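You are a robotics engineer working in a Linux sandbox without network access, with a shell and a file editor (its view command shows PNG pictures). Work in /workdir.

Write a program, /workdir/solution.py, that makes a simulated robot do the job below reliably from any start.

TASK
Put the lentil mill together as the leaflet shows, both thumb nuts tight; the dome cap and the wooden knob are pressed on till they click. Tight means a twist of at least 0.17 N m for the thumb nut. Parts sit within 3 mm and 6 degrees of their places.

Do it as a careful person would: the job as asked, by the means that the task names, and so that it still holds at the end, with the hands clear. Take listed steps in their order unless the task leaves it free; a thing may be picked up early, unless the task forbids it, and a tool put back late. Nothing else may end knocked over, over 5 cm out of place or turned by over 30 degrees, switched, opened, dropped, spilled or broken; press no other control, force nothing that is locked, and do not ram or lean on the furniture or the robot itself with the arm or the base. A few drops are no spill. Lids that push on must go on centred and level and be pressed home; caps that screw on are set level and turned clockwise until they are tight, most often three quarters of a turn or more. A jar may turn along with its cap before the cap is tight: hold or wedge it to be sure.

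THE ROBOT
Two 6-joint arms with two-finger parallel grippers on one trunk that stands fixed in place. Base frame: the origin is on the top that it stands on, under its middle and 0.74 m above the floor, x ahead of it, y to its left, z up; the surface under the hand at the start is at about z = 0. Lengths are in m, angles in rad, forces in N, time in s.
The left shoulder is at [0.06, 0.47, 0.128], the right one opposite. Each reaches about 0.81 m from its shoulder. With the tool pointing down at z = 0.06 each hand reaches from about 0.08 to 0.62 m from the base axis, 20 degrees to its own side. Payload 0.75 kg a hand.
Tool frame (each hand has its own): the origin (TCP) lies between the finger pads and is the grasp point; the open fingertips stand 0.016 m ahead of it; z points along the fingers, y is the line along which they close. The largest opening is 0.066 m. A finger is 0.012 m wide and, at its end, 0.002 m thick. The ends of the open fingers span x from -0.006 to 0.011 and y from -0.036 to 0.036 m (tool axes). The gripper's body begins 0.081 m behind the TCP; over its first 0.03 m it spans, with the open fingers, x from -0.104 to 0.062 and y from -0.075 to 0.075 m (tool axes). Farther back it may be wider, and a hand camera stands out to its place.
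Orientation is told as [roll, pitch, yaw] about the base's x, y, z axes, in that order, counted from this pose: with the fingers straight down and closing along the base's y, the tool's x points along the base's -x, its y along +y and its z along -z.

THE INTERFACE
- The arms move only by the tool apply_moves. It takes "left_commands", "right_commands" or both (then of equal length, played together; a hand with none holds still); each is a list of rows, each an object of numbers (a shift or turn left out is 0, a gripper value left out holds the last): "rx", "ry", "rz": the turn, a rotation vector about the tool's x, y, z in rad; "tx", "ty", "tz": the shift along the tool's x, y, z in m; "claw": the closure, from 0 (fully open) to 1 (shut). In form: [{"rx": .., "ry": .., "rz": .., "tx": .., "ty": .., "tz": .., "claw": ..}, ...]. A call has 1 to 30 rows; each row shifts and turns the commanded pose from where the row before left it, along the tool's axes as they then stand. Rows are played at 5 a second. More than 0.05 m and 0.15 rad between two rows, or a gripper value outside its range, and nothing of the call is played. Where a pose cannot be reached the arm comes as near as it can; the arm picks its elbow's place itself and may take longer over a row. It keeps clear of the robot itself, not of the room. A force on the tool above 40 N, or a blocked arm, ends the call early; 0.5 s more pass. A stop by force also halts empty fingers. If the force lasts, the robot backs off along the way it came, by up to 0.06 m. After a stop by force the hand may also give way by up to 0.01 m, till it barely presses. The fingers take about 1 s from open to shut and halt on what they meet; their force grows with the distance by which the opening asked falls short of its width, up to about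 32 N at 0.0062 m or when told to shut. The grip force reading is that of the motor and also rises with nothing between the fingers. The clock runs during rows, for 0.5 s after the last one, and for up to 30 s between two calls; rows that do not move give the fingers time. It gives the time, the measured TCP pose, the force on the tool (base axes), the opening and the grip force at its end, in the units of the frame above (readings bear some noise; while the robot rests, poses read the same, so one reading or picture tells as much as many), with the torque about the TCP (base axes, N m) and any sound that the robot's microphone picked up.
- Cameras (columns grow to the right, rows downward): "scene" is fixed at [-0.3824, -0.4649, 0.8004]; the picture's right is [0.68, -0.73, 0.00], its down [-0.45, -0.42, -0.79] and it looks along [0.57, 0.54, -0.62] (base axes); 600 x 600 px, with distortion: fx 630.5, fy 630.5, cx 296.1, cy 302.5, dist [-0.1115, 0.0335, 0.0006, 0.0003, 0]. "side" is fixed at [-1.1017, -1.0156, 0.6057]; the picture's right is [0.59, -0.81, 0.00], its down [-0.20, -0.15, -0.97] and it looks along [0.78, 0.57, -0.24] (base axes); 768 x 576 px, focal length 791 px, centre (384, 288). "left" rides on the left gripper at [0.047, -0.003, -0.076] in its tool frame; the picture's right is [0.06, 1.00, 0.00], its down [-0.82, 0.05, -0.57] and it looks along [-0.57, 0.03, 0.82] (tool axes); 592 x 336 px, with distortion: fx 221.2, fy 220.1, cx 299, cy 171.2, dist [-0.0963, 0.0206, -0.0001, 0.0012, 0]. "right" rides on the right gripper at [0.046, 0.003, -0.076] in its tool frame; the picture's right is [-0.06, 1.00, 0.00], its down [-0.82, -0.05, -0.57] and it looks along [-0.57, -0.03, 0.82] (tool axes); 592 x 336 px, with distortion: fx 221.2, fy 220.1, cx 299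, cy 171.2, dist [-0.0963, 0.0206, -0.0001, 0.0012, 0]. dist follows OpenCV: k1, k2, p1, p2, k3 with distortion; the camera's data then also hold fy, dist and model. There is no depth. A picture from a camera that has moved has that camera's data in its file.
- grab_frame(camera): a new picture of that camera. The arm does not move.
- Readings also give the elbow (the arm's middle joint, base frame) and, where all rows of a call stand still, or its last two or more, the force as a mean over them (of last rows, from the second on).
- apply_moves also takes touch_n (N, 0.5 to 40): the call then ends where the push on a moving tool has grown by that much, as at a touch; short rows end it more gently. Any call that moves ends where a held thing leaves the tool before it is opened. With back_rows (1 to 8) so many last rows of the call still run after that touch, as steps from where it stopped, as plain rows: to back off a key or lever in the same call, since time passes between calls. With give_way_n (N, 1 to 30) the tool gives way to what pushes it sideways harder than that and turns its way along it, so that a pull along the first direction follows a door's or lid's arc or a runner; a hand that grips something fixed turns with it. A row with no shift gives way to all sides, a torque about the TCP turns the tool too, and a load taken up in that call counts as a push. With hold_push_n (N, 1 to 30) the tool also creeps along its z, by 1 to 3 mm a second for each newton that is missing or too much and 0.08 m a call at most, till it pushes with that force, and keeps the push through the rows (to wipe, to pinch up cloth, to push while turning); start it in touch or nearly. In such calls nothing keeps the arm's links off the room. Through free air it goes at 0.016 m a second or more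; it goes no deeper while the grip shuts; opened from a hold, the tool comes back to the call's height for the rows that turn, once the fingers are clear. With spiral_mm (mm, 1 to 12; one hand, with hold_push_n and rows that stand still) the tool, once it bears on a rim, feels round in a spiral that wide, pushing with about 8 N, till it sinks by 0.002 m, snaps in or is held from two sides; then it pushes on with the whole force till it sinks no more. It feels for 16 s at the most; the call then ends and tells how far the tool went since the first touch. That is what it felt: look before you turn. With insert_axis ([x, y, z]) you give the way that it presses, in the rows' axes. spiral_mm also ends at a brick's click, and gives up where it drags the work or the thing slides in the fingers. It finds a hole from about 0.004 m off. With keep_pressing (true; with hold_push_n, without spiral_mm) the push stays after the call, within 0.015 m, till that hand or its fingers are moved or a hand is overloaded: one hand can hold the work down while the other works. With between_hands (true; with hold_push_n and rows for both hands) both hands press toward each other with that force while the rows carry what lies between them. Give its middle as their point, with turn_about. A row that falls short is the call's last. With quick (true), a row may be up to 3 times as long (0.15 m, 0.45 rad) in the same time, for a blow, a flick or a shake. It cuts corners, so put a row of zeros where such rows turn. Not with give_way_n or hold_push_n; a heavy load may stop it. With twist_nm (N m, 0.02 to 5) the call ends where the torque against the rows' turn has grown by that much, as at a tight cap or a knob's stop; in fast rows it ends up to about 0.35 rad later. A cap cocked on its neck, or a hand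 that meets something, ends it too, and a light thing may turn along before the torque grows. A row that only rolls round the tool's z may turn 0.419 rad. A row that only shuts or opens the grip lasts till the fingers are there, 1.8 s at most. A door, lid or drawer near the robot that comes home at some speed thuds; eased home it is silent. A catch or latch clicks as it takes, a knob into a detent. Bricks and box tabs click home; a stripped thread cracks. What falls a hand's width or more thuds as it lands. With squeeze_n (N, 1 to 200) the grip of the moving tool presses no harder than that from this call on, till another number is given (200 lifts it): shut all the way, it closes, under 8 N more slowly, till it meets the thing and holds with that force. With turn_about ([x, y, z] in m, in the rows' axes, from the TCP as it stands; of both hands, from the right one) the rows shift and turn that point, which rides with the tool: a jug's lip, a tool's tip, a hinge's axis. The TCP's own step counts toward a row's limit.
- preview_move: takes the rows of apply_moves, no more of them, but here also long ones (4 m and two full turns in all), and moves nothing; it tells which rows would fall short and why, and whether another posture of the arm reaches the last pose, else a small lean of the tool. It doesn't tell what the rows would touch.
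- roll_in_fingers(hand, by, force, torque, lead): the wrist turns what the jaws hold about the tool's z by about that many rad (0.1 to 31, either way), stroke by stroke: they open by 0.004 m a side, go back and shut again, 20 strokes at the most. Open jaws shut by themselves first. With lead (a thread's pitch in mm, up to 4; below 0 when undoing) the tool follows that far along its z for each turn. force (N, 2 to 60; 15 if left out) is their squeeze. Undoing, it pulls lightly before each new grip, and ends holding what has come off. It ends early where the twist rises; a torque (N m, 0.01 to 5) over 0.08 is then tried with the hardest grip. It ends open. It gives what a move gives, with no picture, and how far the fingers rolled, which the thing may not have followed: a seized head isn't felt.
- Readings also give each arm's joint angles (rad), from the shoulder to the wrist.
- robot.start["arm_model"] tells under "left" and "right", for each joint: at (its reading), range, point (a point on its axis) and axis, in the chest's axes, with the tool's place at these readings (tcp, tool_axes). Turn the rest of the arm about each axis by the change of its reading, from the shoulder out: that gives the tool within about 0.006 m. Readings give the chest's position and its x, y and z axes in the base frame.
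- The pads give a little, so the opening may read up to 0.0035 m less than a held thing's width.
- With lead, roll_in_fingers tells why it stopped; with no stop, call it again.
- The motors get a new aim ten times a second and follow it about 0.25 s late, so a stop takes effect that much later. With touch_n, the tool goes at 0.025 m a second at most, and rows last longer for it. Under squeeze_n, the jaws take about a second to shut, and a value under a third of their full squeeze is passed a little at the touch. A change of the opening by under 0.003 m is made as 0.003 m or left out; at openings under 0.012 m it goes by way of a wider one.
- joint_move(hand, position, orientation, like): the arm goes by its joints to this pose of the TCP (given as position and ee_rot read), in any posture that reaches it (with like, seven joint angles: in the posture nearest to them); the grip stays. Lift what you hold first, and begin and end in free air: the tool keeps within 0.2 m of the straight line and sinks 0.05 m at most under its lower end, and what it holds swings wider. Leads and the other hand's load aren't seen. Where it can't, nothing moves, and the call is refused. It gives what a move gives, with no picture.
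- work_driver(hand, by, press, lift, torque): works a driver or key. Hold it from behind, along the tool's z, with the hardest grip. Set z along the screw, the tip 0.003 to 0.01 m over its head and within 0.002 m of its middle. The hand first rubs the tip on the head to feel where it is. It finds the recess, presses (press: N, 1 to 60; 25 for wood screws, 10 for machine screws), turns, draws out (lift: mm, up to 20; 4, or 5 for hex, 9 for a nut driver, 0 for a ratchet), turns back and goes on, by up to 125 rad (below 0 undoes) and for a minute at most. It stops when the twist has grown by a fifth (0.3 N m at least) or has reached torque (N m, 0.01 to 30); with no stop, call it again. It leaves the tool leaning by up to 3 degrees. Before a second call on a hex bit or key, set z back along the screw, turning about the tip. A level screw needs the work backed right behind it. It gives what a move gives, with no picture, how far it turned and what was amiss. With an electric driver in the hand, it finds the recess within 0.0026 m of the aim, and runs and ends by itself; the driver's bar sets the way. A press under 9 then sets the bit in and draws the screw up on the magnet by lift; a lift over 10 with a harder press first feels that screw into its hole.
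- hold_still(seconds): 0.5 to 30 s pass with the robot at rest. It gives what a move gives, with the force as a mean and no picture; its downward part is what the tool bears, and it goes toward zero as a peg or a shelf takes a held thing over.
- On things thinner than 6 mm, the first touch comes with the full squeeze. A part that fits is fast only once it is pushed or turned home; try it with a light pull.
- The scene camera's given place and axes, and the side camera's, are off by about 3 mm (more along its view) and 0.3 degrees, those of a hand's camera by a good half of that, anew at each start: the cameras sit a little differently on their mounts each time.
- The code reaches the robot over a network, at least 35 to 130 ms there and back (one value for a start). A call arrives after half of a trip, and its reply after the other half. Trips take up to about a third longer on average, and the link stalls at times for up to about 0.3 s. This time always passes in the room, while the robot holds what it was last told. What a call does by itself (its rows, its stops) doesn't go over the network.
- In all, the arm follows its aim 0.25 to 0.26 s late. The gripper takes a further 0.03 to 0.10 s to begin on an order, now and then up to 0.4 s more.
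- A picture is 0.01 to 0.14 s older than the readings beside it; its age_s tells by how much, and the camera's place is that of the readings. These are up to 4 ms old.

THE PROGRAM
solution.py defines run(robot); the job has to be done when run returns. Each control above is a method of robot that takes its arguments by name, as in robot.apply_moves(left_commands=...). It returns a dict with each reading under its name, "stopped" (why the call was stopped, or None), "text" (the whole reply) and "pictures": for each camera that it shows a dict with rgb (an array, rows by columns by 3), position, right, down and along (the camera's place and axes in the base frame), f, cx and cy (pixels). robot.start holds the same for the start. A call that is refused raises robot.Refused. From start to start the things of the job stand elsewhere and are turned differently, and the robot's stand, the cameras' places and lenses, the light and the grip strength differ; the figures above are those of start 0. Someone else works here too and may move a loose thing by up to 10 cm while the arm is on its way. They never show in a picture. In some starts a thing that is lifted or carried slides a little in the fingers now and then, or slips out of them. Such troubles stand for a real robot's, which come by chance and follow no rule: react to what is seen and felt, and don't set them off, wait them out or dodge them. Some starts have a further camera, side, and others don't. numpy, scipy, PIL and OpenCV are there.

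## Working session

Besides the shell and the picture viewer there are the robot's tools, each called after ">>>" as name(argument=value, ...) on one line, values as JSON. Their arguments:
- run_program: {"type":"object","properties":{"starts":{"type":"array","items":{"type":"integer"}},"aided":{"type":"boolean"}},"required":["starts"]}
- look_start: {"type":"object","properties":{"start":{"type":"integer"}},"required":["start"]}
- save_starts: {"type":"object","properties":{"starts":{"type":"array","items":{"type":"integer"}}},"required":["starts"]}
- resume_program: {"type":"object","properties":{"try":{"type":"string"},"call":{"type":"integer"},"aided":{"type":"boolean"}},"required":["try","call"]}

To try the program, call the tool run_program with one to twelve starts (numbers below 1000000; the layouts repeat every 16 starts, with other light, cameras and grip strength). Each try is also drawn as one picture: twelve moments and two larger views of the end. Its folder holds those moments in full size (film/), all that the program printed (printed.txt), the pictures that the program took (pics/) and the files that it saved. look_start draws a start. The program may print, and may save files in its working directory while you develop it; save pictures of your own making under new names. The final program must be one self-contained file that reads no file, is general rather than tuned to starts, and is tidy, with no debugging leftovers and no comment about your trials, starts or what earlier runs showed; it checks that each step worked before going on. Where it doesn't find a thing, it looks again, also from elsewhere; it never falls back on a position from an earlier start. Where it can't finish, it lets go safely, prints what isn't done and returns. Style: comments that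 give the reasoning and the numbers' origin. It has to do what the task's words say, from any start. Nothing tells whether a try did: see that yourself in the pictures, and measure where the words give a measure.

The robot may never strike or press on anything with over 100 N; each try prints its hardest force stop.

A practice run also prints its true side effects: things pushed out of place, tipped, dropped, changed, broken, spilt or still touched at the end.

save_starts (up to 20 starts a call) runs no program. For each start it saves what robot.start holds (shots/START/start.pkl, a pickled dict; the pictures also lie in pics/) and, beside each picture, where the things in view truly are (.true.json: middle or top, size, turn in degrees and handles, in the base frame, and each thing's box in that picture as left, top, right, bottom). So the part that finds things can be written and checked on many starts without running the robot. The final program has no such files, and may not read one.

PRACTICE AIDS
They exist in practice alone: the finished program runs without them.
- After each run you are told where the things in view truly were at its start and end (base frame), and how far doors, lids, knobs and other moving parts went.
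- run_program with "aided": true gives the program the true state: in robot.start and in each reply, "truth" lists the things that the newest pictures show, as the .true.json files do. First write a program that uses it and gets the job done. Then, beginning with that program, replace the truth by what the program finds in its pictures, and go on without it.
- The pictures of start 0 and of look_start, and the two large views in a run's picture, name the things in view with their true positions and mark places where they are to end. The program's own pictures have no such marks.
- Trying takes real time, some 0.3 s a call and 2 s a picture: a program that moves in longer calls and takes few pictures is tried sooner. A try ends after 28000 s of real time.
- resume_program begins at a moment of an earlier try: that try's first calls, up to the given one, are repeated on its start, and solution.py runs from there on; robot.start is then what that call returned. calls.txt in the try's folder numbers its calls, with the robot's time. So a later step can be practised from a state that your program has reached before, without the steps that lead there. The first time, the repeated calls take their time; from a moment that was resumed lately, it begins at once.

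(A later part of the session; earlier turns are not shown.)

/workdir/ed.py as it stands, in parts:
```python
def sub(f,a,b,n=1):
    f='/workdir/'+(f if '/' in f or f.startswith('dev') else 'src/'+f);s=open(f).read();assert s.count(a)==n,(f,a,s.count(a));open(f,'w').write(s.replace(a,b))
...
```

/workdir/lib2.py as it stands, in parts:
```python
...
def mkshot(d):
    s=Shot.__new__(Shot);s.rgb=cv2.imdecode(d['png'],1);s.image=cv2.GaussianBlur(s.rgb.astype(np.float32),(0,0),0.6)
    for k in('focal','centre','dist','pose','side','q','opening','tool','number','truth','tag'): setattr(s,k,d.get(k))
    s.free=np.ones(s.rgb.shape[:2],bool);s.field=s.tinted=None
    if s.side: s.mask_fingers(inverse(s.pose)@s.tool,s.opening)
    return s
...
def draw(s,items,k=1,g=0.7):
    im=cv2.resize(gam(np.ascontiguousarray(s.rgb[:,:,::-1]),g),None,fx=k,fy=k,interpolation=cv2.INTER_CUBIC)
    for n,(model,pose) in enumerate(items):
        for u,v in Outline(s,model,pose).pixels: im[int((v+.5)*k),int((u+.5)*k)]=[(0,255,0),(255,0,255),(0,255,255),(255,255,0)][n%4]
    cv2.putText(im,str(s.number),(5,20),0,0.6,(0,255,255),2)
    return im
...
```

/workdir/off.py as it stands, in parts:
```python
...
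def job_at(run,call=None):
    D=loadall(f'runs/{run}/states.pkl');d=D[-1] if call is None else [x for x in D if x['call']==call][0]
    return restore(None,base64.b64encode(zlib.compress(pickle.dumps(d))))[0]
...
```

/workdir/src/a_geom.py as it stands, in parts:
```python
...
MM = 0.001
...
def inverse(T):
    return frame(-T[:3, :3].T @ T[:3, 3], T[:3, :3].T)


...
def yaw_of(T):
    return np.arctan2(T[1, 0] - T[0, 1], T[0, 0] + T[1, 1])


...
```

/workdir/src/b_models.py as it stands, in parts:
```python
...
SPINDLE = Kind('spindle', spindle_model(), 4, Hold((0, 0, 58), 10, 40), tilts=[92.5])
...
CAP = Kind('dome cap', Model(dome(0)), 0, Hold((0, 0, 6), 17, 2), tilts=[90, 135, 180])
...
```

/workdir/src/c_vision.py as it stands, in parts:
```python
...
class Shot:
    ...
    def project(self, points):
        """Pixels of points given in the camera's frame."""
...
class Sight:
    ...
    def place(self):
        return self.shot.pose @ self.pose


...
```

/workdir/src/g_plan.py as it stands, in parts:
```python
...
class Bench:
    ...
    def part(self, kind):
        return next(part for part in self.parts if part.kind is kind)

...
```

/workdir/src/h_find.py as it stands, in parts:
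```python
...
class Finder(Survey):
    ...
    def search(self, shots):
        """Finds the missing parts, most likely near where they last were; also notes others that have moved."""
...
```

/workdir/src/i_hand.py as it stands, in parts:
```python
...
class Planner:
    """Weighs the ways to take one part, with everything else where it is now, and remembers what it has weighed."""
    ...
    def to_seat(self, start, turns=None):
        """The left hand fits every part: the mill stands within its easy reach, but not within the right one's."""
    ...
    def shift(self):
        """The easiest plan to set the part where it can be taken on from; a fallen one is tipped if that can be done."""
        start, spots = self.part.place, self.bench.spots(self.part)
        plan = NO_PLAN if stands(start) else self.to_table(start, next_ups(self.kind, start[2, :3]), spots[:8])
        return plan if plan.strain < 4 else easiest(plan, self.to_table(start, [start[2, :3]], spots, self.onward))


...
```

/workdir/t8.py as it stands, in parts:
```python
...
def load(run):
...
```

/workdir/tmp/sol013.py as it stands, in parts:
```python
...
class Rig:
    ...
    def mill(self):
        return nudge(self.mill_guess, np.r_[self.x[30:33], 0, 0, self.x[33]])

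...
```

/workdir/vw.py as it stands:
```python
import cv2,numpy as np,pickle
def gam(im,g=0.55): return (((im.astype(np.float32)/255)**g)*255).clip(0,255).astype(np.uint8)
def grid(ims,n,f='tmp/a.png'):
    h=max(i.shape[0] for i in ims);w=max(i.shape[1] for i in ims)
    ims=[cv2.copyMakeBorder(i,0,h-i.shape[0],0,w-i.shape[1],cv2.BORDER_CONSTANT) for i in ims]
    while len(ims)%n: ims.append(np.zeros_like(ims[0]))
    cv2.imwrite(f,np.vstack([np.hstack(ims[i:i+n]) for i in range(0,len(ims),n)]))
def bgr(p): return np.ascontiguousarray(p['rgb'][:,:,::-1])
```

```bash
cd /workdir && cat src/k_steps.py devlog.py
```

```text
# ----------------------------------------------------------------------------
# The job, step by step, and what to do after a mishap
# ----------------------------------------------------------------------------

ROUNDS = 20   # moves and mishaps allowed for one step


class Job(Fitting):

    first_shots = ()   # those of the calibration, which also serve the first search

    def shift(self, part, plan):
        log('  shift', part.kind.name, plan.arm.side, part.kind.holds.index(plan.hold), plan.strain, plan.place[:2, 3] * 1e3)  # DEV
        if self.take(part, plan):
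            self.set_down(plan.arm, plan.place)

    def in_lane(self, part):
        if part.kind is DRAWER or self.part(DRAWER).state == 'fitted':
            return False
        return cKDTree(self.lane()[:, :2]).query(part.cloud[:, :2])[0].min() < 0.006

    def hemmed_in(self, part):
        """Whether the parts still to be fitted before it would leave no good way to take a loose part."""
        coming = [apply(self.rig.mill @ other.seat, other.kind.cloud) for other in self.parts[:self.parts.index(part)]]
        grips = [grip for grip in grips_for(part.kind, part.kind.holds[:1], *[part.place[2, :3]] * 2) if grip.strain < 0.7]

        def within_reach(planner):
            return any(planner.on_table(arm, part.place, grip) < 1.5 for grip in grips for arm in self.arms)

        return not within_reach(Planner(self, part, coming)) and within_reach(Planner(self, part))

    def fetch(self, part):
        """One move toward having a loose part in the left hand: it may first be shifted, and so may others."""
        for other in self.those('loose'):
            if other is not part and (self.in_lane(other) or self.hemmed_in(other)):
                plan = Planner(self, other).shift()
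                if plan is not NO_PLAN:
                    return self.shift(other, plan)
                if self.in_lane(other):
                    raise Trouble('the %s lies in the way of the drawer' % other.kind.name)
        planner = Planner(self, part)
        plan = planner.to_seat(part.place)
        # The spindle is safest in its block: on the table it has only its journal to stand on.
        reluctance = 4.0 if part.kind is SPINDLE else 0.5
        if plan.strain > reluctance + 0.7:
            detour = planner.shift()
            if detour.strain + reluctance < plan.strain:
                return self.shift(part, detour)
        if plan is NO_PLAN:
            raise Trouble('no grip suits the %s' % part.kind.name)
        log('  plan', part.kind.name, plan.strain, [np.degrees(Rotation.from_matrix((p @ plan.grip)[:3, :3] @ HAND_DOWN).as_euler('xyz'))[1:] for p in (part.place, plan.place)])  # DEV
        if self.take(part, plan):
            part.seat, part.on_stud = inverse(self.rig.mill) @ plan.place, False
            self.left.heard = self.right.heard = ''

    def seat_part(self, place):
        """Takes the held part from its first close fit to its place."""
        way = {NUT: self.screw_on, CAP: self.press_on, KNOB: self.set_knob}.get(self.left.held.kind, self.slide_down)
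        way(self.left, place)

    def sight_perched(self, shot, part):
        """Fits a part that is on its spindle or stud, at whatever height and heading it rests there."""
        kind, place = part.kind, self.rig.mill @ part.seat
        levels = np.array((0, 3, 6) + WAYS_IN[kind][1]) * MM
        turns = wrap(np.arange(0, 2 * np.pi / kind.fold, 0.1), 2 * np.pi / kind.fold) if kind.fold else (0,)
        # Below its last close fit it can only be headed the right way.
        guesses = [lifted(place, level) @ frame(yaw=t) for level in levels for t in (turns if level >= levels[-1] else (0,))]
        return seek(shot, kind.model, guesses, belief(shot, (0.0008, 0.0008, 0.003), (0.02, 0.02, 0.1)), 2,
                    self.screens(shot, part), 6)

    def take_up_again(self, part):
        """Looks at a part that was left on the mill, and goes on with it if it is not home."""
        arm, kind, place = self.left, part.kind, self.rig.mill @ part.seat
        plan = Planner(self, part).to_seat(place, (0,))
        if plan is NO_PLAN:
            raise Trouble('no grip suits the %s where it is' % kind.name)
        self.make_way(arm)
        self.travel(arm, lifted(place @ plan.grip, WAYS_IN[kind][0] * MM + 0.015), plan.hold.jaws)
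        shot = arm.look()
        sight = self.sight_perched(shot, part)
        log_sight('loose', part, sight, shot, sight and gap(sight.place, place) * 1e3)  # DEV
        if not sight or sight.score < 0.42:
            part.lose()
            raise Trouble('the %s is not on the mill' % kind.name)
        part.place = place
        part.place = part.alike(sight.place)
        off = gap(part.place, place)
        if kind not in (NUT, CAP) and off[2] < HOME_GAP and np.abs(off[3:]).max() < 0.06:
            part.state, part.place = 'fitted', place
            return
        arm.glide(lifted(upright(part.place) @ plan.grip, 0.02))
        self.grasp(arm, part, upright(part.place), plan.hold, plan.grip)
        if not part.on_stud:
            arm.dip(0.004)
        self.seat_part(place)

    def take_stock(self):
        """After a mishap: notes what has left the fingers, and gets the hands free and into free air."""
        for arm in self.arms:
            part = arm.held
            if part:
                arm.relax()
                arm.fingers(0.0)
                place = self.rig.mill @ part.seat
                if arm.opening > 0.001:
                    self.sight_held(arm.look(), arm)
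                else:
                    arm.held, part.place = None, arm.pose @ arm.grip
                    part.lose()
                    log('   DROPPED', part.kind.name, part.place[:3, 3] * 1e3)  # DEV
                    if np.hypot(*gap(part.place, place)[:2]) < (0.085 if part.kind is DRAWER else 0.01):
                        part.place, part.state = place, 'perched'
            self.rise_clear(arm)
            if arm.held:
                self.put_aside(arm)   # on the table it stands level again, and can be taken afresh

    def advance(self, part):
        """Does the next thing that the step with this part calls for."""
        if part.state == 'held' and part.kind is DRAWER:
            self.slide_in(self.left)
        elif part.state == 'held':
            self.seat_part(self.lower(self.left))
        elif self.those('missing'):
            shots, self.first_shots = self.first_shots, ()
            self.search(shots)
        elif part.state == 'loose':
            self.fetch(part)
        else:
            {DRAWER: self.push_drawer, KNOB: self.pinch_knob}.get(part.kind, self.take_up_again)(part)

    def prepare(self):
        for arm in self.arms:
            arm.anchor(arm.home)
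        self.find_furniture()
        self.first_shots = self.calibrate(self.right) + self.calibrate(self.left)
        for shot in self.first_shots:
            self.rig.place(shot)
        self.refine_leaflet(self.first_shots)
        log_rig(self)  # DEV

    def assemble(self):
        rounds, troubled = dict.fromkeys(self.parts, 0), False
        while len(self.those('fitted')) < len(self.parts):
            part = next(part for part in self.parts if part.state != 'fitted')
            rounds[part] += 1
            if rounds[part] > ROUNDS:
                raise Trouble('too many mishaps with the %s' % part.kind.name)
            log_round(self, part, rounds[part], troubled)  # DEV
            try:
                if troubled:
                    self.take_stock()
                troubled = False
                self.advance(part)
            except (Trouble, self.robot.Refused) as trouble:
                log('TROUBLE', str(trouble)[:200], [f'{f.name}:{f.lineno}' for f in traceback.extract_tb(trouble.__traceback__)][1:])  # DEV
                print('Mishap with the %s: %s' % (part.kind.name, str(trouble).partition(';')[0]))
                troubled = True
            if 'pop' in self.left.heard + self.right.heard and self.part(CAP).state == 'fitted':
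                # The cap has been prised off its catch.
                self.part(CAP).state, self.left.heard, self.right.heard = 'perched', '', ''

    def withdraw(self):
        """Leaves the hands empty and clear of everything, as far as that can be done safely."""
        for action in (self.take_stock, lambda: self.make_way(self.left), lambda: self.make_way(self.right)):
            try:
                action()
            except (Trouble, self.robot.Refused) as trouble:
                print('On withdrawing: %s' % trouble)


def run(robot):
    robot = Counted(robot)  # DEV
    job = Job(robot)
    try:
        job.prepare()
        job.assemble()
    except (Trouble, robot.Refused) as trouble:
        print('Giving up: %s' % trouble)
    finally:
        job.withdraw()
    undone = [part.kind.name for part in job.parts if part.state != 'fitted']
    print('Not fitted: ' + ', '.join(undone) if undone else 'The mill is put together.')

import pickle, time, traceback, base64, zlib
np.set_printoptions(suppress=True,precision=1,linewidth=250)
_LOG=open('dev.txt','w');TRUTH={}
def log(*a):
    print(*[(round(float(x),3) if isinstance(x,float) else x) for x in a],file=_LOG,flush=True)
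def note_truth(reply):
    t=reply.get('truth')
    for x in t or []: TRUTH.setdefault(x['name'],[]).append(x)
    return t
_N=[0]
def keep(shot,tag,**kw):
    if not hasattr(shot,'number'):
        _N[0]+=1;shot.number=_N[0]
        d={k:getattr(shot,k,None) for k in('focal','centre','dist','pose','side','q','opening','tool','number','truth')};d.update(kw,tag=tag,png=cv2.imencode('.png',shot.rgb)[1])
        with open('shots.pkl','ab') as f: pickle.dump(d,f)
def log_sight(tag,part,sight,shot,extra=''):
    name=part.kind.name if part else ''
    keep(shot,tag)
    with open('sights.pkl','ab') as f: pickle.dump((shot.number,tag,name,sight and sight.pose,sight and sight.score),f)
    t=[x for x in getattr(shot,'truth',None) or [] if x['name']==name]
    if t and sight: t=min(t,key=lambda x:np.linalg.norm(np.array(x['centre'])-(shot.tool[:3,3] if tag!='loose' else sight.place[:3,3])));t=f"T{[round(c*1000) for c in t['centre']]} {t['yaw']:.0f} {t['tilt']}"
    log(f'   #{shot.number}',tag,*((round(sight.score,2),sight.count) if sight else ('none',)),*([sight.place[:3,3]*1e3,round(np.degrees(yaw_of(sight.place)))] if sight and tag in('loose','held') else []),extra,t if t and tag in('loose','held') else '')
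def log_move(arm,path,width):
    with open('moves.pkl','ab') as f: pickle.dump((arm.side,np.array(path),arm.q,arm.force,arm.opening,arm.held and arm.held.kind.name,arm.reply['time']),f)
    if arm.reply['stopped'] or 'out of reach' in arm.reply['text']: log('   !!',brief(arm))
def brief(arm):
    return ' | '.join(l for l in arm.reply['text'].split('\n') if not l.startswith(('left_','right_','chest','time','left joints','right joints')))[:500]
def sound(arm): return brief(arm)
def tell(arm):
    shot=arm.look();keep(shot,'tell');names=('flour drawer',) if arm.held and arm.held.kind is DRAWER else ('spindle','mill crank','dome cap','wooden knob')
    return ' '.join(f"{t['name'].split()[-1][:2]}{[round(c*1000) for c in t['centre']]}{t['yaw']:.0f}/{t['tilt']}" for t in shot.truth or [] if t['name'] in names and t['centre'][2]>0.02).replace(', ',',')
class Counted:
    def __init__(s,r,n=0): s._r,s.n=r,n
    def __getattr__(s,k):
        f=getattr(s._r,k)
        if k in('start','Refused'): return f
        def g(**kw): s.n+=1;return f(**kw)
        return g
def checkpoint(job,tag,**kw):
    P=job.parts;d=dict(call=job.robot.n,tag=tag,kw=kw,start={k:v for k,v in job.start0.items() if k!='truth'},rig={k:getattr(job.rig,k) for k in('x','mill_guess','sights')},
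      parts=[(p.seat,p.place,p.state,p.on_stud,p.tumbled) for p in P],job={k:getattr(job,k) for k in('leaflet','block')},
      arms=[dict({k:getattr(a,k) for k in('q','aim','aim_q','trim','grip','home','opening','force')},held=a.held and P.index(a.held),hold=a.held and a.held.kind.holds.index(a.hold)) for a in(job.left,job.right)])
    d['start']['pictures']={k:dict(v,rgb=0*v['rgb']) for k,v in d['start']['pictures'].items()}
    with open('states.pkl','ab') as f: pickle.dump(d,f)
    log('   CHECK',tag,job.robot.n)
def restore(robot,blob):
    d=pickle.loads(zlib.decompress(base64.b64decode(blob)));K={k.name:k for k,_ in STEPS}
    class Rb: start=d['start']
    job=Job(Rb);job.start0=d['start'];job.robot=job.left.robot=job.right.robot=Counted(robot,d['call'])
    job.rig.__dict__.update(d['rig']);job.__dict__.update(d['job'])
    for p,x in zip(job.parts,d['parts']): p.seat,p.place,p.state,p.on_stud,p.tumbled=(*x,False)[:5]
    for a,x in zip((job.left,job.right),d['arms']):
        a.__dict__.update(x);a.held=None if x['held'] is None else job.parts[x['held']];a.hold=a.held and a.held.kind.holds[x['hold']]
    return job,d['kw']
KINDS={k.name:k for k,_ in STEPS}
def place_of(t):
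    k=KINDS[t['name']];dy,dx={DRAWER:(90,-32),RING:(90,0),CRANK:(0,-31)}.get(k,(0,0))
    return frame([*t['centre'][:2],BLOCK_TOP*MM*(k is SPINDLE)],yaw=np.radians(t['yaw']+dy))@frame((dx*MM,0,0))
def log_rig(job):
    rig=job.rig
    pickle.dump(({k:getattr(rig,k) for k in('x','mill_guess','sights')},job.leaflet,{k:v for k,v in job.robot.start.items() if k!='truth'}),open('rig.pkl','wb'))
    log('rig',np.degrees(rig.x[:6]),np.degrees(rig.x[15:21]),rig.mill[:3,3]*1e3,job.leaflet is not None and job.leaflet[:2,3]*1e3)
def log_found(chosen,shots):
    log('found',len(shots),' '.join(f"{l.kind.name.split()[-1 if l.kind not in(CONE,RING) else 0]}({l.place[0,3]*1e3:.0f},{l.place[1,3]*1e3:.0f}){l.score:.2f}/{l.weight:.1f}" for l in chosen))
def log_after(job,arm,part):
    if part.kind is not KNOB:
        shot=arm.look();s=job.sight_perched(shot,part);log_sight('after',part,s,shot,s and gap(s.place,job.rig.mill@part.seat)*1e3)
def log_round(job,part,n,troubled):
    if not hasattr(job,'start0'): job.start0=job.robot.start
    if max(a.reply['time'] for a in job.arms)>1900: raise Trouble('DEV time cap')
    if not troubled: checkpoint(job,part.kind.name+' '+part.state)
    log('STEP' if n==1 else 'ROUND',part.kind.name,part.state,n,max(a.reply['time'] for a in job.arms))
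def log_knob(job,arm,place):
    shot=arm.look();crank=job.part(CRANK);g=[crank.place@frame(R=turn((0,t,0))) for t in(0,0.05,0.1,0.15)]
    s=seek(shot,CAPPED_CRANK,g,belief(shot,0.0007,(0.05,0.01,0.05)),2,job.screens(shot,crank,job.part(CAP)),4)
    log_sight('crank',crank,s,shot,s and gap(s.place,crank.place)*1e3);log('   knob on',job.height(arm,place)*1e3,[ (t['name'],t['tilt']) for t in shot.truth or [] if t['name']=='mill crank'])
```

```bash
cd /workdir && cat t7.py t8.py t12.py off.py ed.py lib2.py v1.py | cut -c1-260
```

```text
from lib2 import *
import time
KINDS={k.name:k for k,_ in STEPS}
def place_of(t):
    k=KINDS[t['name']];dy,dx={DRAWER:(90,-32),RING:(90,0),CRANK:(0,-31)}.get(k,(0,0))
    return frame([*t['centre'][:2],k.rest],yaw=np.radians(t['yaw']+dy))@frame((dx*MM,0,0))
def circles(z,*radii):
    m=Lathe([(r,z) for r in radii],pitch=1);return m.points,m.tangents
def level(kind,z):
    P,T=kind.model.edges(np.array([0,0,9.]));k=(abs(P[:,2]-z*MM)<0.2*MM)&(np.linalg.norm(T,axis=1)>0.5)&(abs(T[:,2])<0.1)
    return P[k],T[k]
OUT={DRAWER:(*level(DRAWER,31.8),72),CRANK:(*level(CRANK,11.5),72),SPINDLE:(*circles(17,27),1),CONE:(*circles(20,10.2,5.6),1),RING:(*circles(19.9,23.9,18.9),1),HOPPER:(*circles(36,36.1,33.9,9.6,5.4),1),NUT:(*circles(15,11.7,3.1),1),COLLAR:(*circles(9.8,10.55,5
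if __name__=='__main__':
  S=shots_of(sys.argv[1])
  for n in range(7,15):
    s=S[n];t0=time.time();tv=TopView(s);line=[];t1=time.time()
    for k,(P,T,ny) in OUT.items():
        pk=tv.peaks(P,T,np.arange(ny)*2*np.pi/ny,4);tr=[place_of(t) for t in s.truth if t['name']==k.name]
        line.append(k.name.split()[-1 if k not in(CONE,RING) else 0][:4]+':'+'/'.join(('*' if any(np.hypot(x-p[0,3],y-p[1,3])<0.007 for p in tr) else '')+'%d'%(sc*100) for sc,x,y,yaw in pk[:3])+('' if tr else '-'))
    print(n,round(t1-t0,2),round(time.time()-t1,2),' '.join(line))
from lib2 import *
import time
from t7 import OUT,place_of,KINDS
def load(run):
    S=shots_of(run);rigd,leaf,start=pickle.load(open(f'runs/{run}/rig.pkl','rb'))
    class Rb: pass
    Rb.start=start
    job=Job(Rb);job.rig.__dict__.update(rigd);job.leaflet=leaf
    T=[s for s in S.values() if s.tag in('mill','tour') and s.number<=max(x.number for x in S.values() if x.tag=='tour')]
    for s in T: job.rig.place(s)
    truth={}
    for s in T:
        for t in s.truth:
            if t['name'] in KINDS: truth[(t['name'],round(t['centre'][0],2),round(t['centre'][1],2))]=(KINDS[t['name']],place_of(t))
    return job,T,list(truth.values())
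def blockers(job):
    B=[apply(job.rig.mill,MILL_CLOUD),POST]+[a.chain.shoulder*(1,1,0)+lattice((-0.1,0.1),(-0.1,0.1),(0,0.07),0.2) for a in(job.left,job.right)]
    B.append(apply(job.leaflet,np.vstack([LEAFLET_CLOUD,LEAFLET_CLOUD*(1,1,0)])))
    return B
if __name__=='__main__':
  for run in sys.argv[1:]:
    job,T,truth=load(run);area=((0.0,job.rig.mill[1,3]-0.40),(0.62,job.rig.mill[1,3]+0.5));B=blockers(job)
    res={k:[] for k in OUT};t0=time.time()
    for s in T:
        tv=TopView(s,area,B)
        for k,(P,Tn,ny) in OUT.items():
            res[k]+=[(*p,s.number) for p in tv.peaks(P,Tn,np.arange(ny)*2*np.pi/ny,3)]
    pickle.dump(res,open(f'tmp/peaks_{run}.pkl','wb'))
    print(run,len(T),len(truth),round(time.time()-t0))
    for k,L in res.items():
        L.sort(reverse=True);o=[]
        for sc,x,y,yaw,n in L[:14]:
            near=min(truth,key=lambda t:np.hypot(x-t[1][0,3],y-t[1][1,3]));d=np.hypot(x-near[1][0,3],y-near[1][1,3])
            on=min(truth,key=lambda t:np.hypot(*(apply(t[1],t[0].cloud)[:,:2]-(x,y)).T).min());d2=np.hypot(*(apply(on[1],on[0].cloud)[:,:2]-(x,y)).T).min()
            o.append(('*' if near[0] is k and d<0.007 else on[0].name.split()[-1 if on[0] not in(CONE,RING) else 0][:2] if d2<0.02 else '?')+'%d'%(sc*100))
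        print('  ',k.name[:12].ljust(12),' '.join(o))
from t8 import *
import lib2
def log(*a): pass
lib2.keep=lambda *a,**k:None
def nm(k): return k.name.split()[-1 if k not in(CONE,RING) else 0][:4]
for run in sys.argv[1:]:
    job,T,truth=load(run);t0=time.time()
    lt=[t for s in T for t in s.truth if 'leaflet' in t['name']][0]
    before=job.leaflet[0,3];job.refine_leaflet([s for s in T if s.tag=='mill'])
    off=job.rig.mill[0,3]-0.345;tx=lt['centre'][0]-0.1+off
    msg=f"leaf {(before-tx)*1e3:.0f}>{(job.leaflet[0,3]-tx)*1e3:.0f}"
    it=iter([s for s in T if s.tag=='tour']);used=[]
    def tour(w,s):
        for x in it: used.append(x);yield x
    job.tour=tour;cl=[];job.close_look=lambda t:cl.append(1)
    lib2.log_found=lambda c,s:None
    try: job.search([s for s in T if s.tag=='mill'])
    except Trouble as e: msg+=' '+str(e)
    bad=[]
    for p in job.parts:
        if p.state=='loose':
            t=min([t for t in truth if t[0] is p.kind],key=lambda t:np.linalg.norm(t[1][:2,3]-p.place[:2,3]))[1]
            d=np.linalg.norm(t[:2,3]-p.place[:2,3])*1e3;a=np.degrees(wrap(yaw_of(t)-yaw_of(p.place),2*np.pi/p.kind.fold)) if p.kind.fold else 0
            if d>8 or abs(a)>6: bad.append(f'{nm(p.kind)} {d:.0f} {a:.0f}')
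    print(run[-2:],msg,'tour',len(used),'close',len(cl),bad,round(time.time()-t0),flush=True)
from lib2 import *
import zlib,base64,time
src=open('devlog.py').read();exec(src[src.index('def restore'):src.index('def log_rig')])
def Counted(r,n): return r
def job_at(run,call=None):
    D=loadall(f'runs/{run}/states.pkl');d=D[-1] if call is None else [x for x in D if x['call']==call][0]
    return restore(None,base64.b64encode(zlib.compress(pickle.dumps(d))))[0]
def why(job,arm,tool,opening,clutter,rise):
    q,above=arm.rough(tool),arm.rough(lifted(tool,rise))
    if q is None or above is None:
        o=arm.chain.outline(tool);return 'reach%s'%('' if o is None else np.round(o-job.rig.errors(arm.side)[:6],2))
    if min(job.off_wall(arm,q,tool),job.off_wall(arm,above,tool))<0: return 'wall'
    c=clutter[clutter[:,2]>apply(tool,FINGER_TIP)[:,2].min()-1.2*MM]
    return 'gap %.1f'%(1e3*min(room(lifted(tool,rise*s),opening,c) for s in(0,.5,1)))
def sub(f,a,b,n=1):
    f='/workdir/'+(f if '/' in f or f.startswith('dev') else 'src/'+f);s=open(f).read();assert s.count(a)==n,(f,a,s.count(a));open(f,'w').write(s.replace(a,b))
def between(f,a,b,new):
    "replace from a up to (not including) b; b=None: to the end"
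    f='/workdir/'+(f if '/' in f or f.startswith('dev') else 'src/'+f);s=open(f).read();assert s.count(a)==1,(f,a,s.count(a));i=s.index(a);j=len(s) if b is None else s.index(b,i+1)
    open(f,'w').write(s[:i]+new+s[j:])
import pickle,sys,numpy as np,glob,cv2;cv2.setNumThreads(1)
exec(''.join(open(f).read() for f in sorted(glob.glob('/workdir/src/[a-y]_*.py'))))
np.set_printoptions(suppress=True,precision=3,linewidth=200)
def loadall(p):
    o=[]
    with open(p,'rb') as f:
        while 1:
            try:o.append(pickle.load(f))
            except EOFError: return o
st=pickle.load(open('/workdir/shots/0/start.pkl','rb'));ch={s:Chain(st,s) for s in SIDES}
def log(*a): pass
from vw import grid,gam
def mkshot(d):
    s=Shot.__new__(Shot);s.rgb=cv2.imdecode(d['png'],1);s.image=cv2.GaussianBlur(s.rgb.astype(np.float32),(0,0),0.6)
    for k in('focal','centre','dist','pose','side','q','opening','tool','number','truth','tag'): setattr(s,k,d.get(k))
    s.free=np.ones(s.rgb.shape[:2],bool);s.field=s.tinted=None
    if s.side: s.mask_fingers(inverse(s.pose)@s.tool,s.opening)
    return s
def shots_of(run): return {d['number']:mkshot(d) for d in loadall(f'/workdir/runs/{run}/shots.pkl')}
def draw(s,items,k=1,g=0.7):
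    im=cv2.resize(gam(np.ascontiguousarray(s.rgb[:,:,::-1]),g),None,fx=k,fy=k,interpolation=cv2.INTER_CUBIC)
    for n,(model,pose) in enumerate(items):
        for u,v in Outline(s,model,pose).pixels: im[int((v+.5)*k),int((u+.5)*k)]=[(0,255,0),(255,0,255),(0,255,255),(255,255,0)][n%4]
    cv2.putText(im,str(s.number),(5,20),0,0.6,(0,255,255),2)
    return im
MODELS={k.name:k.model for k,_ in STEPS};MODELS['']=MILL
from lib2 import *
def show(run,nums,k=1,crop=None,g=0.7,models=True):
    D={d['number']:d for d in loadall(f'runs/{run}/shots.pkl') if d['number'] in nums};SG=loadall(f'runs/{run}/sights.pkl');ims=[]
    for n in nums:
        s=mkshot(D[n]);items=[(MODELS[nm] if tag not in('mill','aim') else MILL,p) for num,tag,nm,p,sc in SG if num==n and p is not None and tag not in('mill','aim')] if models else []
        im=draw(s,items,k,g)
        if crop: x0,y0,x1,y1=crop;im=np.ascontiguousarray(im[y0*k:y1*k,x0*k:x1*k]);cv2.putText(im,f'{run[-2:]}#{n}',(5,20),0,0.6,(0,255,255),2)
        ims.append(im)
    return ims
if __name__=='__main__':
    # v1.py k crop cols run:n,n run:n
    k=int(sys.argv[1]);crop=None if sys.argv[2]=='-' else tuple(map(int,sys.argv[2].split(',')));ims=[]
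    for a in sys.argv[4:]:
        run,nums=a.split(':')[:2];ims+=show(run,[int(x) for x in nums.split(',')],k,crop,models=len(a.split(':'))<3)
    grid(ims,int(sys.argv[3]))
```

```bash
cd /workdir && export OPENBLAS_NUM_THREADS=1 && python3 - <<'E'
from ed import *
sub('./t7.py','k.rest]','BLOCK_TOP*MM*(k is SPINDLE)]')
E
ls runs | tail -32 | tr '\n' ' '; (python3 t12.py 020_start16 020_start17 020_start18 020_start19 020_start20 020_start21 > tmp/o1 2>&1 &  python3 t12.py 020_start22 020_start23 020_start24 020_start25 020_start26 020_start27 > tmp/o2 2>&1; wait); cat tmp/o1 tmp/o2 | cut -c1-200
```

```text
017_start5 017_start8 018_start2 018_start8 019_start2 020_start16 020_start17 020_start18 020_start19 020_start20 020_start21 020_start22 020_start23 020_start24 020_start25 020_start26 020_start27 021_start16 021_start19 021_start24 022_start20 022_start28 022_start29 022_start30 022_start31 022_start32 022_start34 022_start37 022_start38 022_start41 022_start42 022_start65 16 leaf 6>5 tour 3 close 6 [] 31
17 leaf 0>6 tour 5 close 3 [] 35
18 leaf 17>8 tour 2 close 4 [] 30
19 leaf -1>8 tour 2 close 3 [] 29
20 leaf -2>7 tour 4 close 3 ['cap 9 0'] 34
21 leaf 4>6 tour 4 close 3 [] 32
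22 leaf -1>6 tour 4 close 4 [] 36
23 leaf 0>8 tour 3 close 5 ['ring 3 17'] 31
24 leaf 14>5 tour 6 close 0 [] 34
25 leaf 8>7 tour 3 close 3 [] 32
26 leaf 10>7 tour 2 close 3 ['hopp 13 -0', 'coll 9 0'] 31
27 leaf 7>8 tour 3 close 4 [] 30
```

```bash
cd /workdir && export OPENBLAS_NUM_THREADS=1 && cat >> lib2.py <<'E'
def shots_in(run,lo=0,hi=10**9,tags=None):
    o={}
    with open(f'/workdir/runs/{run}/shots.pkl','rb') as f:
        while 1:
            try: d=pickle.load(f)
            except EOFError: return o
            if d['number']>hi: return o
            if d['number']>=lo and (tags is None or d['tag'] in tags): o[d['number']]=mkshot(d)
E
sed -i 's/S=shots_of(run);rigd/S=shots_in(run,0,45);rigd/' t8.py && for r in 31 34 37; do grep -c . runs/022_start$r/dev.txt; done; (python3 t12.py 022_start31 022_start34 022_start20 > tmp/o1 2>&1 &  python3 t12.py 022_start37 022_start28 022_start29 > tmp/o2 2>&1; wait); cat tmp/o1 tmp/o2 | cut -c1-200; grep -n "knob on\|TROUBLE" runs/022_start{20,30,32}/dev.txt | cut -c1-200
```

```text
80
71
74
31 leaf 6>6 tour 5 close 4 ['cap 9 0'] 32
34 leaf 8>7 tour 8 close 5 [] 38
20 leaf 7>7 tour 4 close 2 ['cap 10 0'] 34
37 leaf 6>7 tour 8 close 3 [] 39
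28 leaf 7>6 tour 6 close 2 ['cap 305 0'] 33
29 leaf 7>6 tour 5 close 4 [] 35
runs/022_start20/dev.txt:383:   knob on -0.185 [('mill crank', 4)]
runs/022_start30/dev.txt:414:   knob on 1.247 [('mill crank', 4)]
runs/022_start32/dev.txt:431:   knob on 4.518 [('mill crank', 3)]
runs/022_start32/dev.txt:432:TROUBLE the knob does not go onto its pin ['advance:2289', 'seat_part:2226', 'set_knob:2087']
runs/022_start32/dev.txt:454:   knob on -0.344 [('mill crank', 4)]
```

```bash
cd /workdir && export OPENBLAS_NUM_THREADS=1 && cat > p1.py <<'E'
from off import *
for run in sys.argv[1:]:
    job=job_at(run);part=job.parts[0];t0=time.time()
    pl=Planner(job,part);p=pl.to_seat(part.place);t1=time.time();s=pl.shift()
    print(run,part.place[:2,3],np.degrees(yaw_of(part.place)),job.rig.mill[:2,3],np.degrees(job.rig.x[:6]),'seat',p.strain,round(t1-t0,1),'shift',s.strain,s.arm and s.arm.side,s.place is not None and s.place[:2,3],round(time.time()-t1,1))
E
python3 p1.py 022_start28 022_start29
```

```text
022_start28 [0.128 0.162] -11.691448263574507 [0.351 0.067] [-2.203 -0.344  0.019  5.41  -0.685 -2.657] seat inf 0.0 shift 1.5844018226397756 left [0.18  0.132] 0.2
022_start29 [0.175 0.154] 27.918098042184063 [0.342 0.069] [-0.96  -0.236  0.69   2.207  0.932  0.088] seat 0.7599429345121707 0.0 shift 0.703906148292393 left [0.18  0.112] 0.0
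```

```bash
cd /workdir && sed -n 418,462p runs/022_start32/dev.txt | cut -c1-220; grep -n "found\|search" runs/022_start28/dev.txt | cut -c1-300 | tail -5
```

```text
   #111 aim 0.64 93 [-0.1 -0.   0.3 -0.1 -0.2 -0.6] 
   #111 crank 0.54 232 [ 0.9 -0.1  0.5 -2.9  1.3 24.5] 
   #112 held 0.66 104 [347.2  53.3 154.7] 45 [-0.1 -0.   0.2  0.4  0.8  0. ] T[349, 56, 169] -52 1
   #112 aim 0.53 83 [-0.3  0.1 -0.   0.  -0.4 -0.3] 
   #112 crank 0.6 197 [ 0.8  0.1  0.7 -5.9  1.5 24. ] 
   settle 0 [-0.3 -0.9 -0.7]
   settle 1 [1.3 1.9 3.4]
   settle 2 [-1.6 -1.4  1.8]
   settle 3 [ 0.6  0.1 -0.7]
   over [-0.7 -0.  17.  -4.8 -2.2  3.3]
   dipped [-0.4  0.5  8.8  9.2  5.5  3.4] [-4.9  6.7 -0.5] 
   sunk 1.5 [-1.1 -0.4  4.7 -6.6 -3.1  2.7] [ 6.5 -7.9  2.3] 
   #113 crank 0.58 187 [-0.6 -0.  -0.1 -4.2 -5.3  1.5] 
   knob on 4.518 [('mill crank', 3)]
TROUBLE the knob does not go onto its pin ['advance:2289', 'seat_part:2226', 'set_knob:2087']
ROUND wooden knob held 4 1189.5
   #114 held 0.72 104 [345.1  52.6 146.5] 45 [-0.   0.   0.1  0.6  0.8  0. ] T[347, 56, 161] -52 1
   #115 held 0.66 106 [224.9 -41.3  31.4] 30 [-0.3 -0.   0.1  0.4 -1.2  0.1] T[226, -38, 47] -67 1
   set down [-0.1 -0.9  1.1 -0.4  1.9 -2.4]
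  plan wooden knob 0.0 [array([  0. , -74.9]), array([  0., -60.])]
   #116 loose 0.5 144 [220.9 -38.6  -1. ] 30  T[222, -36, 15] -67 0
   arrive [ 0.3  0.  -0.9] [-1.1  1.7 -1.2]
   opening 25.2 26.6 33.1
   #117 held 0.7 99 [221.4 -38.7  -1. ] 30 [-0.3 -0.1  0.  -1.3 -0.2 -1.1] T[223, -36, 15] -67 0
   CHECK wooden knob held 690
ROUND wooden knob held 5 1213.0
   #118 held 0.65 99 [342.6  54.9 168.8] 45 [-0.  -0.   0.1 -1.2  1.5 -0. ] T[345, 58, 184] -52 0
   #118 aim 0.66 89 [-0.4 -0.   0.1 -0.1 -0.4 -0.6] 
   #118 crank 0.6 217 [ 0.   0.5  0.6 -6.4  0.3 24.7] 
   #119 held 0.68 99 [344.6  53.4 155.6] 45 [-0.   0.   0.  -0.3  1.4 -0. ] T[347, 56, 170] -52 1
   #119 aim 0.62 83 [-0.2 -0.  -0.3  0.3 -0.2 -0.2] 
   #119 crank 0.61 193 [-0.2  0.8  0.6 -6.1 -0.5 23.9] 
   over [-0.3  0.4 13.8  6.9  7.  -1.2]
   dipped [ 0.6 -1.5  7.4  8.8  5.8  0.9] [ 1.6 -5.5  4.8] 
   sunk 1.5 [-0.5 -0.7 -0.1 -3.5 -0.8  0.6] [  7.4 -11.9   2.9] 
   #120 crank 0.62 172 [ 0.  -0.5  0.2 -3.9 -0.8 -1.8] 
   knob on -0.344 [('mill crank', 4)]
   CHECK wooden knob perched 701
ROUND wooden knob perched 6 1226.9
   #121 mill 0.46 247 [ 0.5 -1.6  0.9  4.9 -5.3 -1. ] 
   #121 loose 0.54 107 [346.1  53.  142.1] 45 [ 1.2 -0.   0.3  7.1 -1.   0. ] T[347, 55, 157] -54 3
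   #122 mill 0.4 169 [ -3.4  -2.3   0.5 -12.3  31.2   2.3] 
   #122 loose 0.56 107 [346.3  53.2 142.4] 45 [ 0.2  0.3  0.3 13.5 -0.9  0. ] T[347, 55, 157] -54 3
   arrive [ 0.5 -0.6  4.8] [ 6.8 -1.6 -2. ]
   arrive [-0.  -0.1 -0.7] [-0.3 -2.1 -0. ]
45:   search 28 ['wooden knob'] []
47:   search 29 [] [('wooden knob', np.float64(0.34), np.float64(0.81))]
48:   search 30 [] [('wooden knob', np.float64(0.5), np.float64(1.68))]
49:   search 31 [] []
50:found 31 hopper(240,376)0.77/0.6 ring(356,-158)0.68/0.5 spindle(373,-80)0.68/1.3 drawer(128,162)0.63/0.7 crank(248,-73)0.58/1.2 nut(475,379)0.85/1.0 collar(455,-161)0.81/0.3 cone(467,-254)0.81/0.5 nut(241,16)0.74/1.8 cap(101,1)0.61/0.8 knob(158,-193)0.55/2.6
```

```bash
cd /workdir && export OPENBLAS_NUM_THREADS=1 && cat > p2.py <<'E'
from t8 import *
import lib2
lib2.keep=lambda *a,**k:None
run=sys.argv[1]
job,T,truth=load(run)
it=iter([s for s in T if s.tag=='tour'])
job.tour=lambda w,s:it
job.close_look=lambda t:None
out=[]
lib2.log_found=lambda c,s:out.append((c,s))
job.search([s for s in T if s.tag=='mill'])
c,S=out[0];ims=[]
for l in c:
    if l.kind is CAP:
        print(l.place[:3,3],l.score,l.weight,l.inspected,[(s.number,round(w,2),round(sc,2)) for s,(w,sc) in l.votes.items() if w>0],[t[1][:3,3] for t in truth if t[0] is CAP])
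        for s,(w,sc) in l.votes.items():
            if w>0:
                p=inverse(s.pose)@l.place;u,v=s.project(p[:3,3]).astype(int);im=draw(s,[(CAP.model,p)],3)
                im=cv2.copyMakeBorder(im,150,150,150,150,0);ims.append(im[3*v:3*v+300,3*u:3*u+300])
grid(ims,4)
E
python3 p2.py 022_start28
```

```text
[ 0.354 -0.159  0.   ] 0.4019697468870429 0.5141462302926684 True [(4, np.float64(0.2), 0.3), (21, np.float64(0.32), 0.46)] [array([0.095, 0.003, 0.   ])]
```

View /workdir/tmp/a.png

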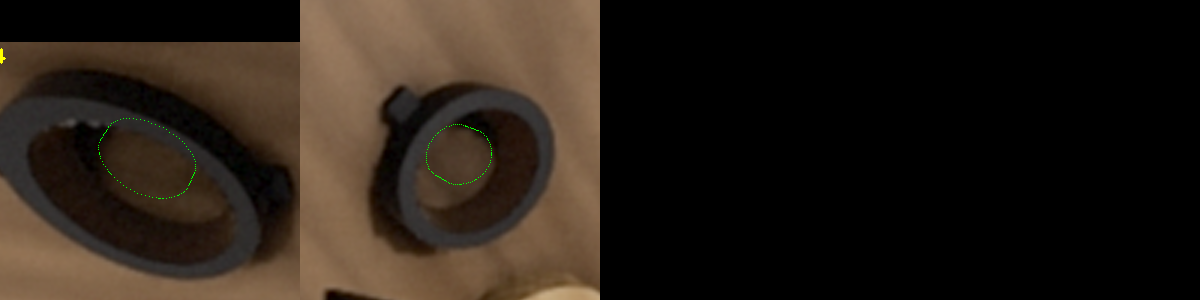

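```bash
cd /workdir && cat e9.py | cut -c1-240; for r in 65 38 41 42; do echo == $r; grep -v "tour \|mill \|room" runs/022_start$r/dev.txt | grep -i "drop" | cut -c1-200; done
```

```text
_run=run
def run(robot):
    T={t['name']:t for t in robot.start['truth']}
    key=tuple(np.round(T['spindle']['centre'][:2],2)) if 'spindle' in T else None
    if key not in DROPS: return _run(robot)
    robot=Counted(robot);job=Job(robot);job.prepare();job.search(job.first_shots)
    rng=np.random.default_rng(int(abs(robot.start['left_position'][1])*1e5));dropped=[]
    def truth_of(part):
        r=robot.grab_frame(camera='scene');return [t for t in r['truth'] if t['name']==part.kind.name]
    for part in [job.parts[i] for i in (9,7,5,6,10,2,3,8,4,0,1)]:
        try:
            plan=job.plan(part,part.place)
            if plan is NO_PLAN and part.kind is not SPINDLE: plan=job.plan_shift(part)
            if plan is NO_PLAN or not job.take(part,plan): log('skip',part.kind.name);continue
            arm=plan.arm;h=rng.choice([0.03,0.05,0.08,0.12]);spot=job.spots(part)[rng.integers(3)]
            job.rise_clear(arm);clutter=job.clutter();grip=inverse(arm.grip)
            goal=min(spot,key=lambda p:job.strain(arm,lifted(p,h)@grip,0.03,clutter,0))
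            job.travel(arm,lifted(goal,h)@grip)
            q=arm.aim_q.copy();q[0]+=rng.uniform(-0.12,0.12);arm.held=None
            try: arm.play(list(np.linspace(arm.aim_q,q,5)[1:])+[q]*3,FULL_OPENING)
            except Trouble as e: log('stop',e)
            arm.glide(lifted(arm.pose,0.06),width=FULL_OPENING)
            part.place=goal;part.state='missing';job.travel(arm,arm.home)
            log('DROP',part.kind.name,h,goal[:2,3]*1e3,truth_of(part));dropped.append(part)
            ts=[t for t in truth_of(part)]
            if ts:
                t=min(ts,key=lambda t:np.linalg.norm(np.array(t['centre'][:2])-goal[:2,3]));part.place=frame([*t['centre'][:2],0])@frame(-part.kind.middle);part.state='loose'
        except (Trouble,robot.Refused) as e:
            log('TROUBLE',part.kind.name,e)
            for a in job.arms:
                if a.held: a.fingers(FULL_OPENING);a.held=None
                job.rise_clear(a)
    for p in dropped: p.state='missing'
    for n,shot in zip(range(16),job.tour(lambda c:np.full(len(c),0.01)+np.exp(-(np.linalg.norm(c[:,:2]-(0.22,0.1),axis=1)/0.2)**2))): keep(shot,'droptour')
    seen={}
    for d in dropped:
        for t in TRUTH.get(d.kind.name,[])[::-1][:1 if d.kind is not NUT else 6]: seen[(t['name'],round(t['centre'][0],2),round(t['centre'][1],2))]=t
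    for t in seen.values():
        shot=job.close_look(np.array(t['centre'])) if t['centre'][2]>0 else None
        if shot is not None: keep(shot,'dropclose',target=t)
    for a in job.arms: job.travel(a,a.home)
DROPS=[(0.42, -0.09), (0.38, -0.13), (0.4, -0.12), (0.45, -0.09), (0.4, -0.07), (0.39, -0.07)]
== 65
DROP dome cap 0.12 [220.   0.] [{'name': 'dome cap', 'centre': [0.215, -0.04, 0.007], 'size': [0.017, 0.017, 0.014], 'yaw': -34.0, 'tilt': 180, 'foot_top_z': [0.0, 0.015]}]
DROP spacer collar 0.03 [220.   0.] [{'name': 'spacer collar', 'centre': [0.222, -0.002, 0.005], 'size': [0.02, 0.021, 0.01], 'yaw': -86.0, 'tilt': 0, 'foot_top_z': [0.0, 0.01]}]
DROP thumb nut 0.08 [180. 180.] [{'name': 'thumb nut', 'centre': [0.199, 0.237, 0.01], 'size': [0.023, 0.024, 0.015], 'yaw': 83.0, 'tilt': 43, 'foot_top_z': [-0.007, 0.027]}, {'name': 'thumb nut', 'ce
DROP wooden knob 0.03 [140.  60.] [{'name': 'wooden knob', 'centre': [0.095, 0.042, 0.015], 'size': [0.027, 0.026, 0.029], 'yaw': 33.0, 'tilt': 180, 'foot_top_z': [0.0, 0.029]}]
DROP spindle 0.08 [180.   0.] [{'name': 'spindle', 'centre': [0.181, -0.003, 0.054], 'size': [0.016, 0.016, 0.108], 'yaw': -111.0, 'tilt': 0, 'foot_top_z': [0.0, 0.108]}]
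== 38
DROP spacer collar 0.08 [240.   0.] [{'name': 'spacer collar', 'centre': [0.248, -0.005, 0.01], 'size': [0.02, 0.021, 0.01], 'yaw': 116.0, 'tilt': 90, 'foot_top_z': [-0.003, 0.023]}]
DROP thumb nut 0.05 [140. -20.] [{'name': 'thumb nut', 'centre': [0.142, -0.021, 0.008], 'size': [0.023, 0.024, 0.015], 'yaw': 17.0, 'tilt': 0, 'foot_top_z': [0.0, 0.015]}, {'name': 'thumb nut', 'cent
DROP thumb nut 0.12 [200.   0.] [{'name': 'thumb nut', 'centre': [0.137, -0.022, 0.008], 'size': [0.023, 0.024, 0.015], 'yaw': 19.0, 'tilt': 0, 'foot_top_z': [0.0, 0.015]}, {'name': 'thumb nut', 'cent
DROP cone burr 0.05 [ 300. -100.] [{'name': 'cone burr', 'centre': [0.271, -0.111, 0.01], 'size': [0.029, 0.029, 0.02], 'yaw': 129.0, 'tilt': 0, 'foot_top_z': [0.0, 0.02]}]
DROP hopper 0.03 [300. 320.] [{'name': 'hopper', 'centre': [0.301, 0.318, 0.018], 'size': [0.162, 0.071, 0.036], 'yaw': -120.0, 'tilt': 0, 'foot_top_z': [0.0, 0.036]}]
DROP flour drawer 0.05 [143.8 168. ] [{'name': 'flour drawer', 'centre': [0.165, 0.132, 0.019], 'size': [0.066, 0.111, 0.037], 'yaw': 31.0, 'tilt': 0, 'foot_top_z': [0.0, 0.037]}]
DROP spindle 0.08 [140.  40.] [{'name': 'spindle', 'centre': [0.14, 0.036, 0.054], 'size': [0.016, 0.016, 0.108], 'yaw': -158.0, 'tilt': 0, 'foot_top_z': [0.0, 0.108]}]
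== 41
DROP dome cap 0.12 [180. -20.] [{'name': 'dome cap', 'centre': [0.178, -0.021, 0.007], 'size': [0.017, 0.017, 0.014], 'yaw': 127.0, 'tilt': 0, 'foot_top_z': [0.0, 0.015]}]
DROP spacer collar 0.12 [240.   0.] [{'name': 'spacer collar', 'centre': [0.242, -0.004, 0.005], 'size': [0.02, 0.021, 0.01], 'yaw': -23.0, 'tilt': 0, 'foot_top_z': [0.0, 0.01]}]
DROP cone burr 0.12 [220. -40.] [{'name': 'cone burr', 'centre': [0.22, -0.039, 0.01], 'size': [0.029, 0.029, 0.02], 'yaw': 68.0, 'tilt': 0, 'foot_top_z': [0.0, 0.02]}]
DROP ring burr 0.05 [ 280. -120.] [{'name': 'ring burr', 'centre': [0.281, -0.12, 0.01], 'size': [0.047, 0.062, 0.02], 'yaw': 29.0, 'tilt': 0, 'foot_top_z': [0.0, 0.02]}]
DROP flour drawer 0.08 [160.  132.4] [{'name': 'flour drawer', 'centre': [0.163, 0.1, 0.019], 'size': [0.066, 0.111, 0.037], 'yaw': 172.0, 'tilt': 0, 'foot_top_z': [0.0, 0.037]}]
DROP spindle 0.12 [140.  20.] [{'name': 'spindle', 'centre': [0.141, 0.02, 0.054], 'size': [0.016, 0.016, 0.108], 'yaw': -148.0, 'tilt': 0, 'foot_top_z': [0.0, 0.108]}]
== 42
DROP spacer collar 0.08 [200. -20.] [{'name': 'spacer collar', 'centre': [0.21, -0.016, 0.005], 'size': [0.02, 0.021, 0.01], 'yaw': -156.0, 'tilt': 0, 'foot_top_z': [0.0, 0.01]}]
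DROP thumb nut 0.12 [160.   0.] [{'name': 'thumb nut', 'centre': [0.172, 0.001, 0.008], 'size': [0.023, 0.024, 0.015], 'yaw': 131.0, 'tilt': 0, 'foot_top_z': [0.0, 0.015]}, {'name': 'thumb nut', 'cent
DROP wooden knob 0.08 [280. -80.] [{'name': 'wooden knob', 'centre': [0.283, -0.08, 0.015], 'size': [0.027, 0.026, 0.029], 'yaw': 101.0, 'tilt': 0, 'foot_top_z': [0.0, 0.029]}]
DROP cone burr 0.05 [180. -40.] [{'name': 'cone burr', 'centre': [0.177, -0.048, 0.01], 'size': [0.029, 0.029, 0.02], 'yaw': -120.0, 'tilt': 0, 'foot_top_z': [0.0, 0.02]}]
DROP ring burr 0.05 [240. 200.] [{'name': 'ring burr', 'centre': [0.248, 0.191, 0.01], 'size': [0.047, 0.062, 0.02], 'yaw': -89.0, 'tilt': 0, 'foot_top_z': [0.0, 0.02]}]
DROP hopper 0.12 [260. 340.] [{'name': 'hopper', 'centre': [0.273, 0.342, 0.018], 'size': [0.162, 0.071, 0.036], 'yaw': -180.0, 'tilt': 0, 'foot_top_z': [0.0, 0.036]}]
DROP spindle 0.12 [140.  20.] [{'name': 'spindle', 'centre': [0.153, 0.019, 0.054], 'size': [0.016, 0.016, 0.108], 'yaw': -140.0, 'tilt': 0, 'foot_top_z': [0.0, 0.108]}]
```

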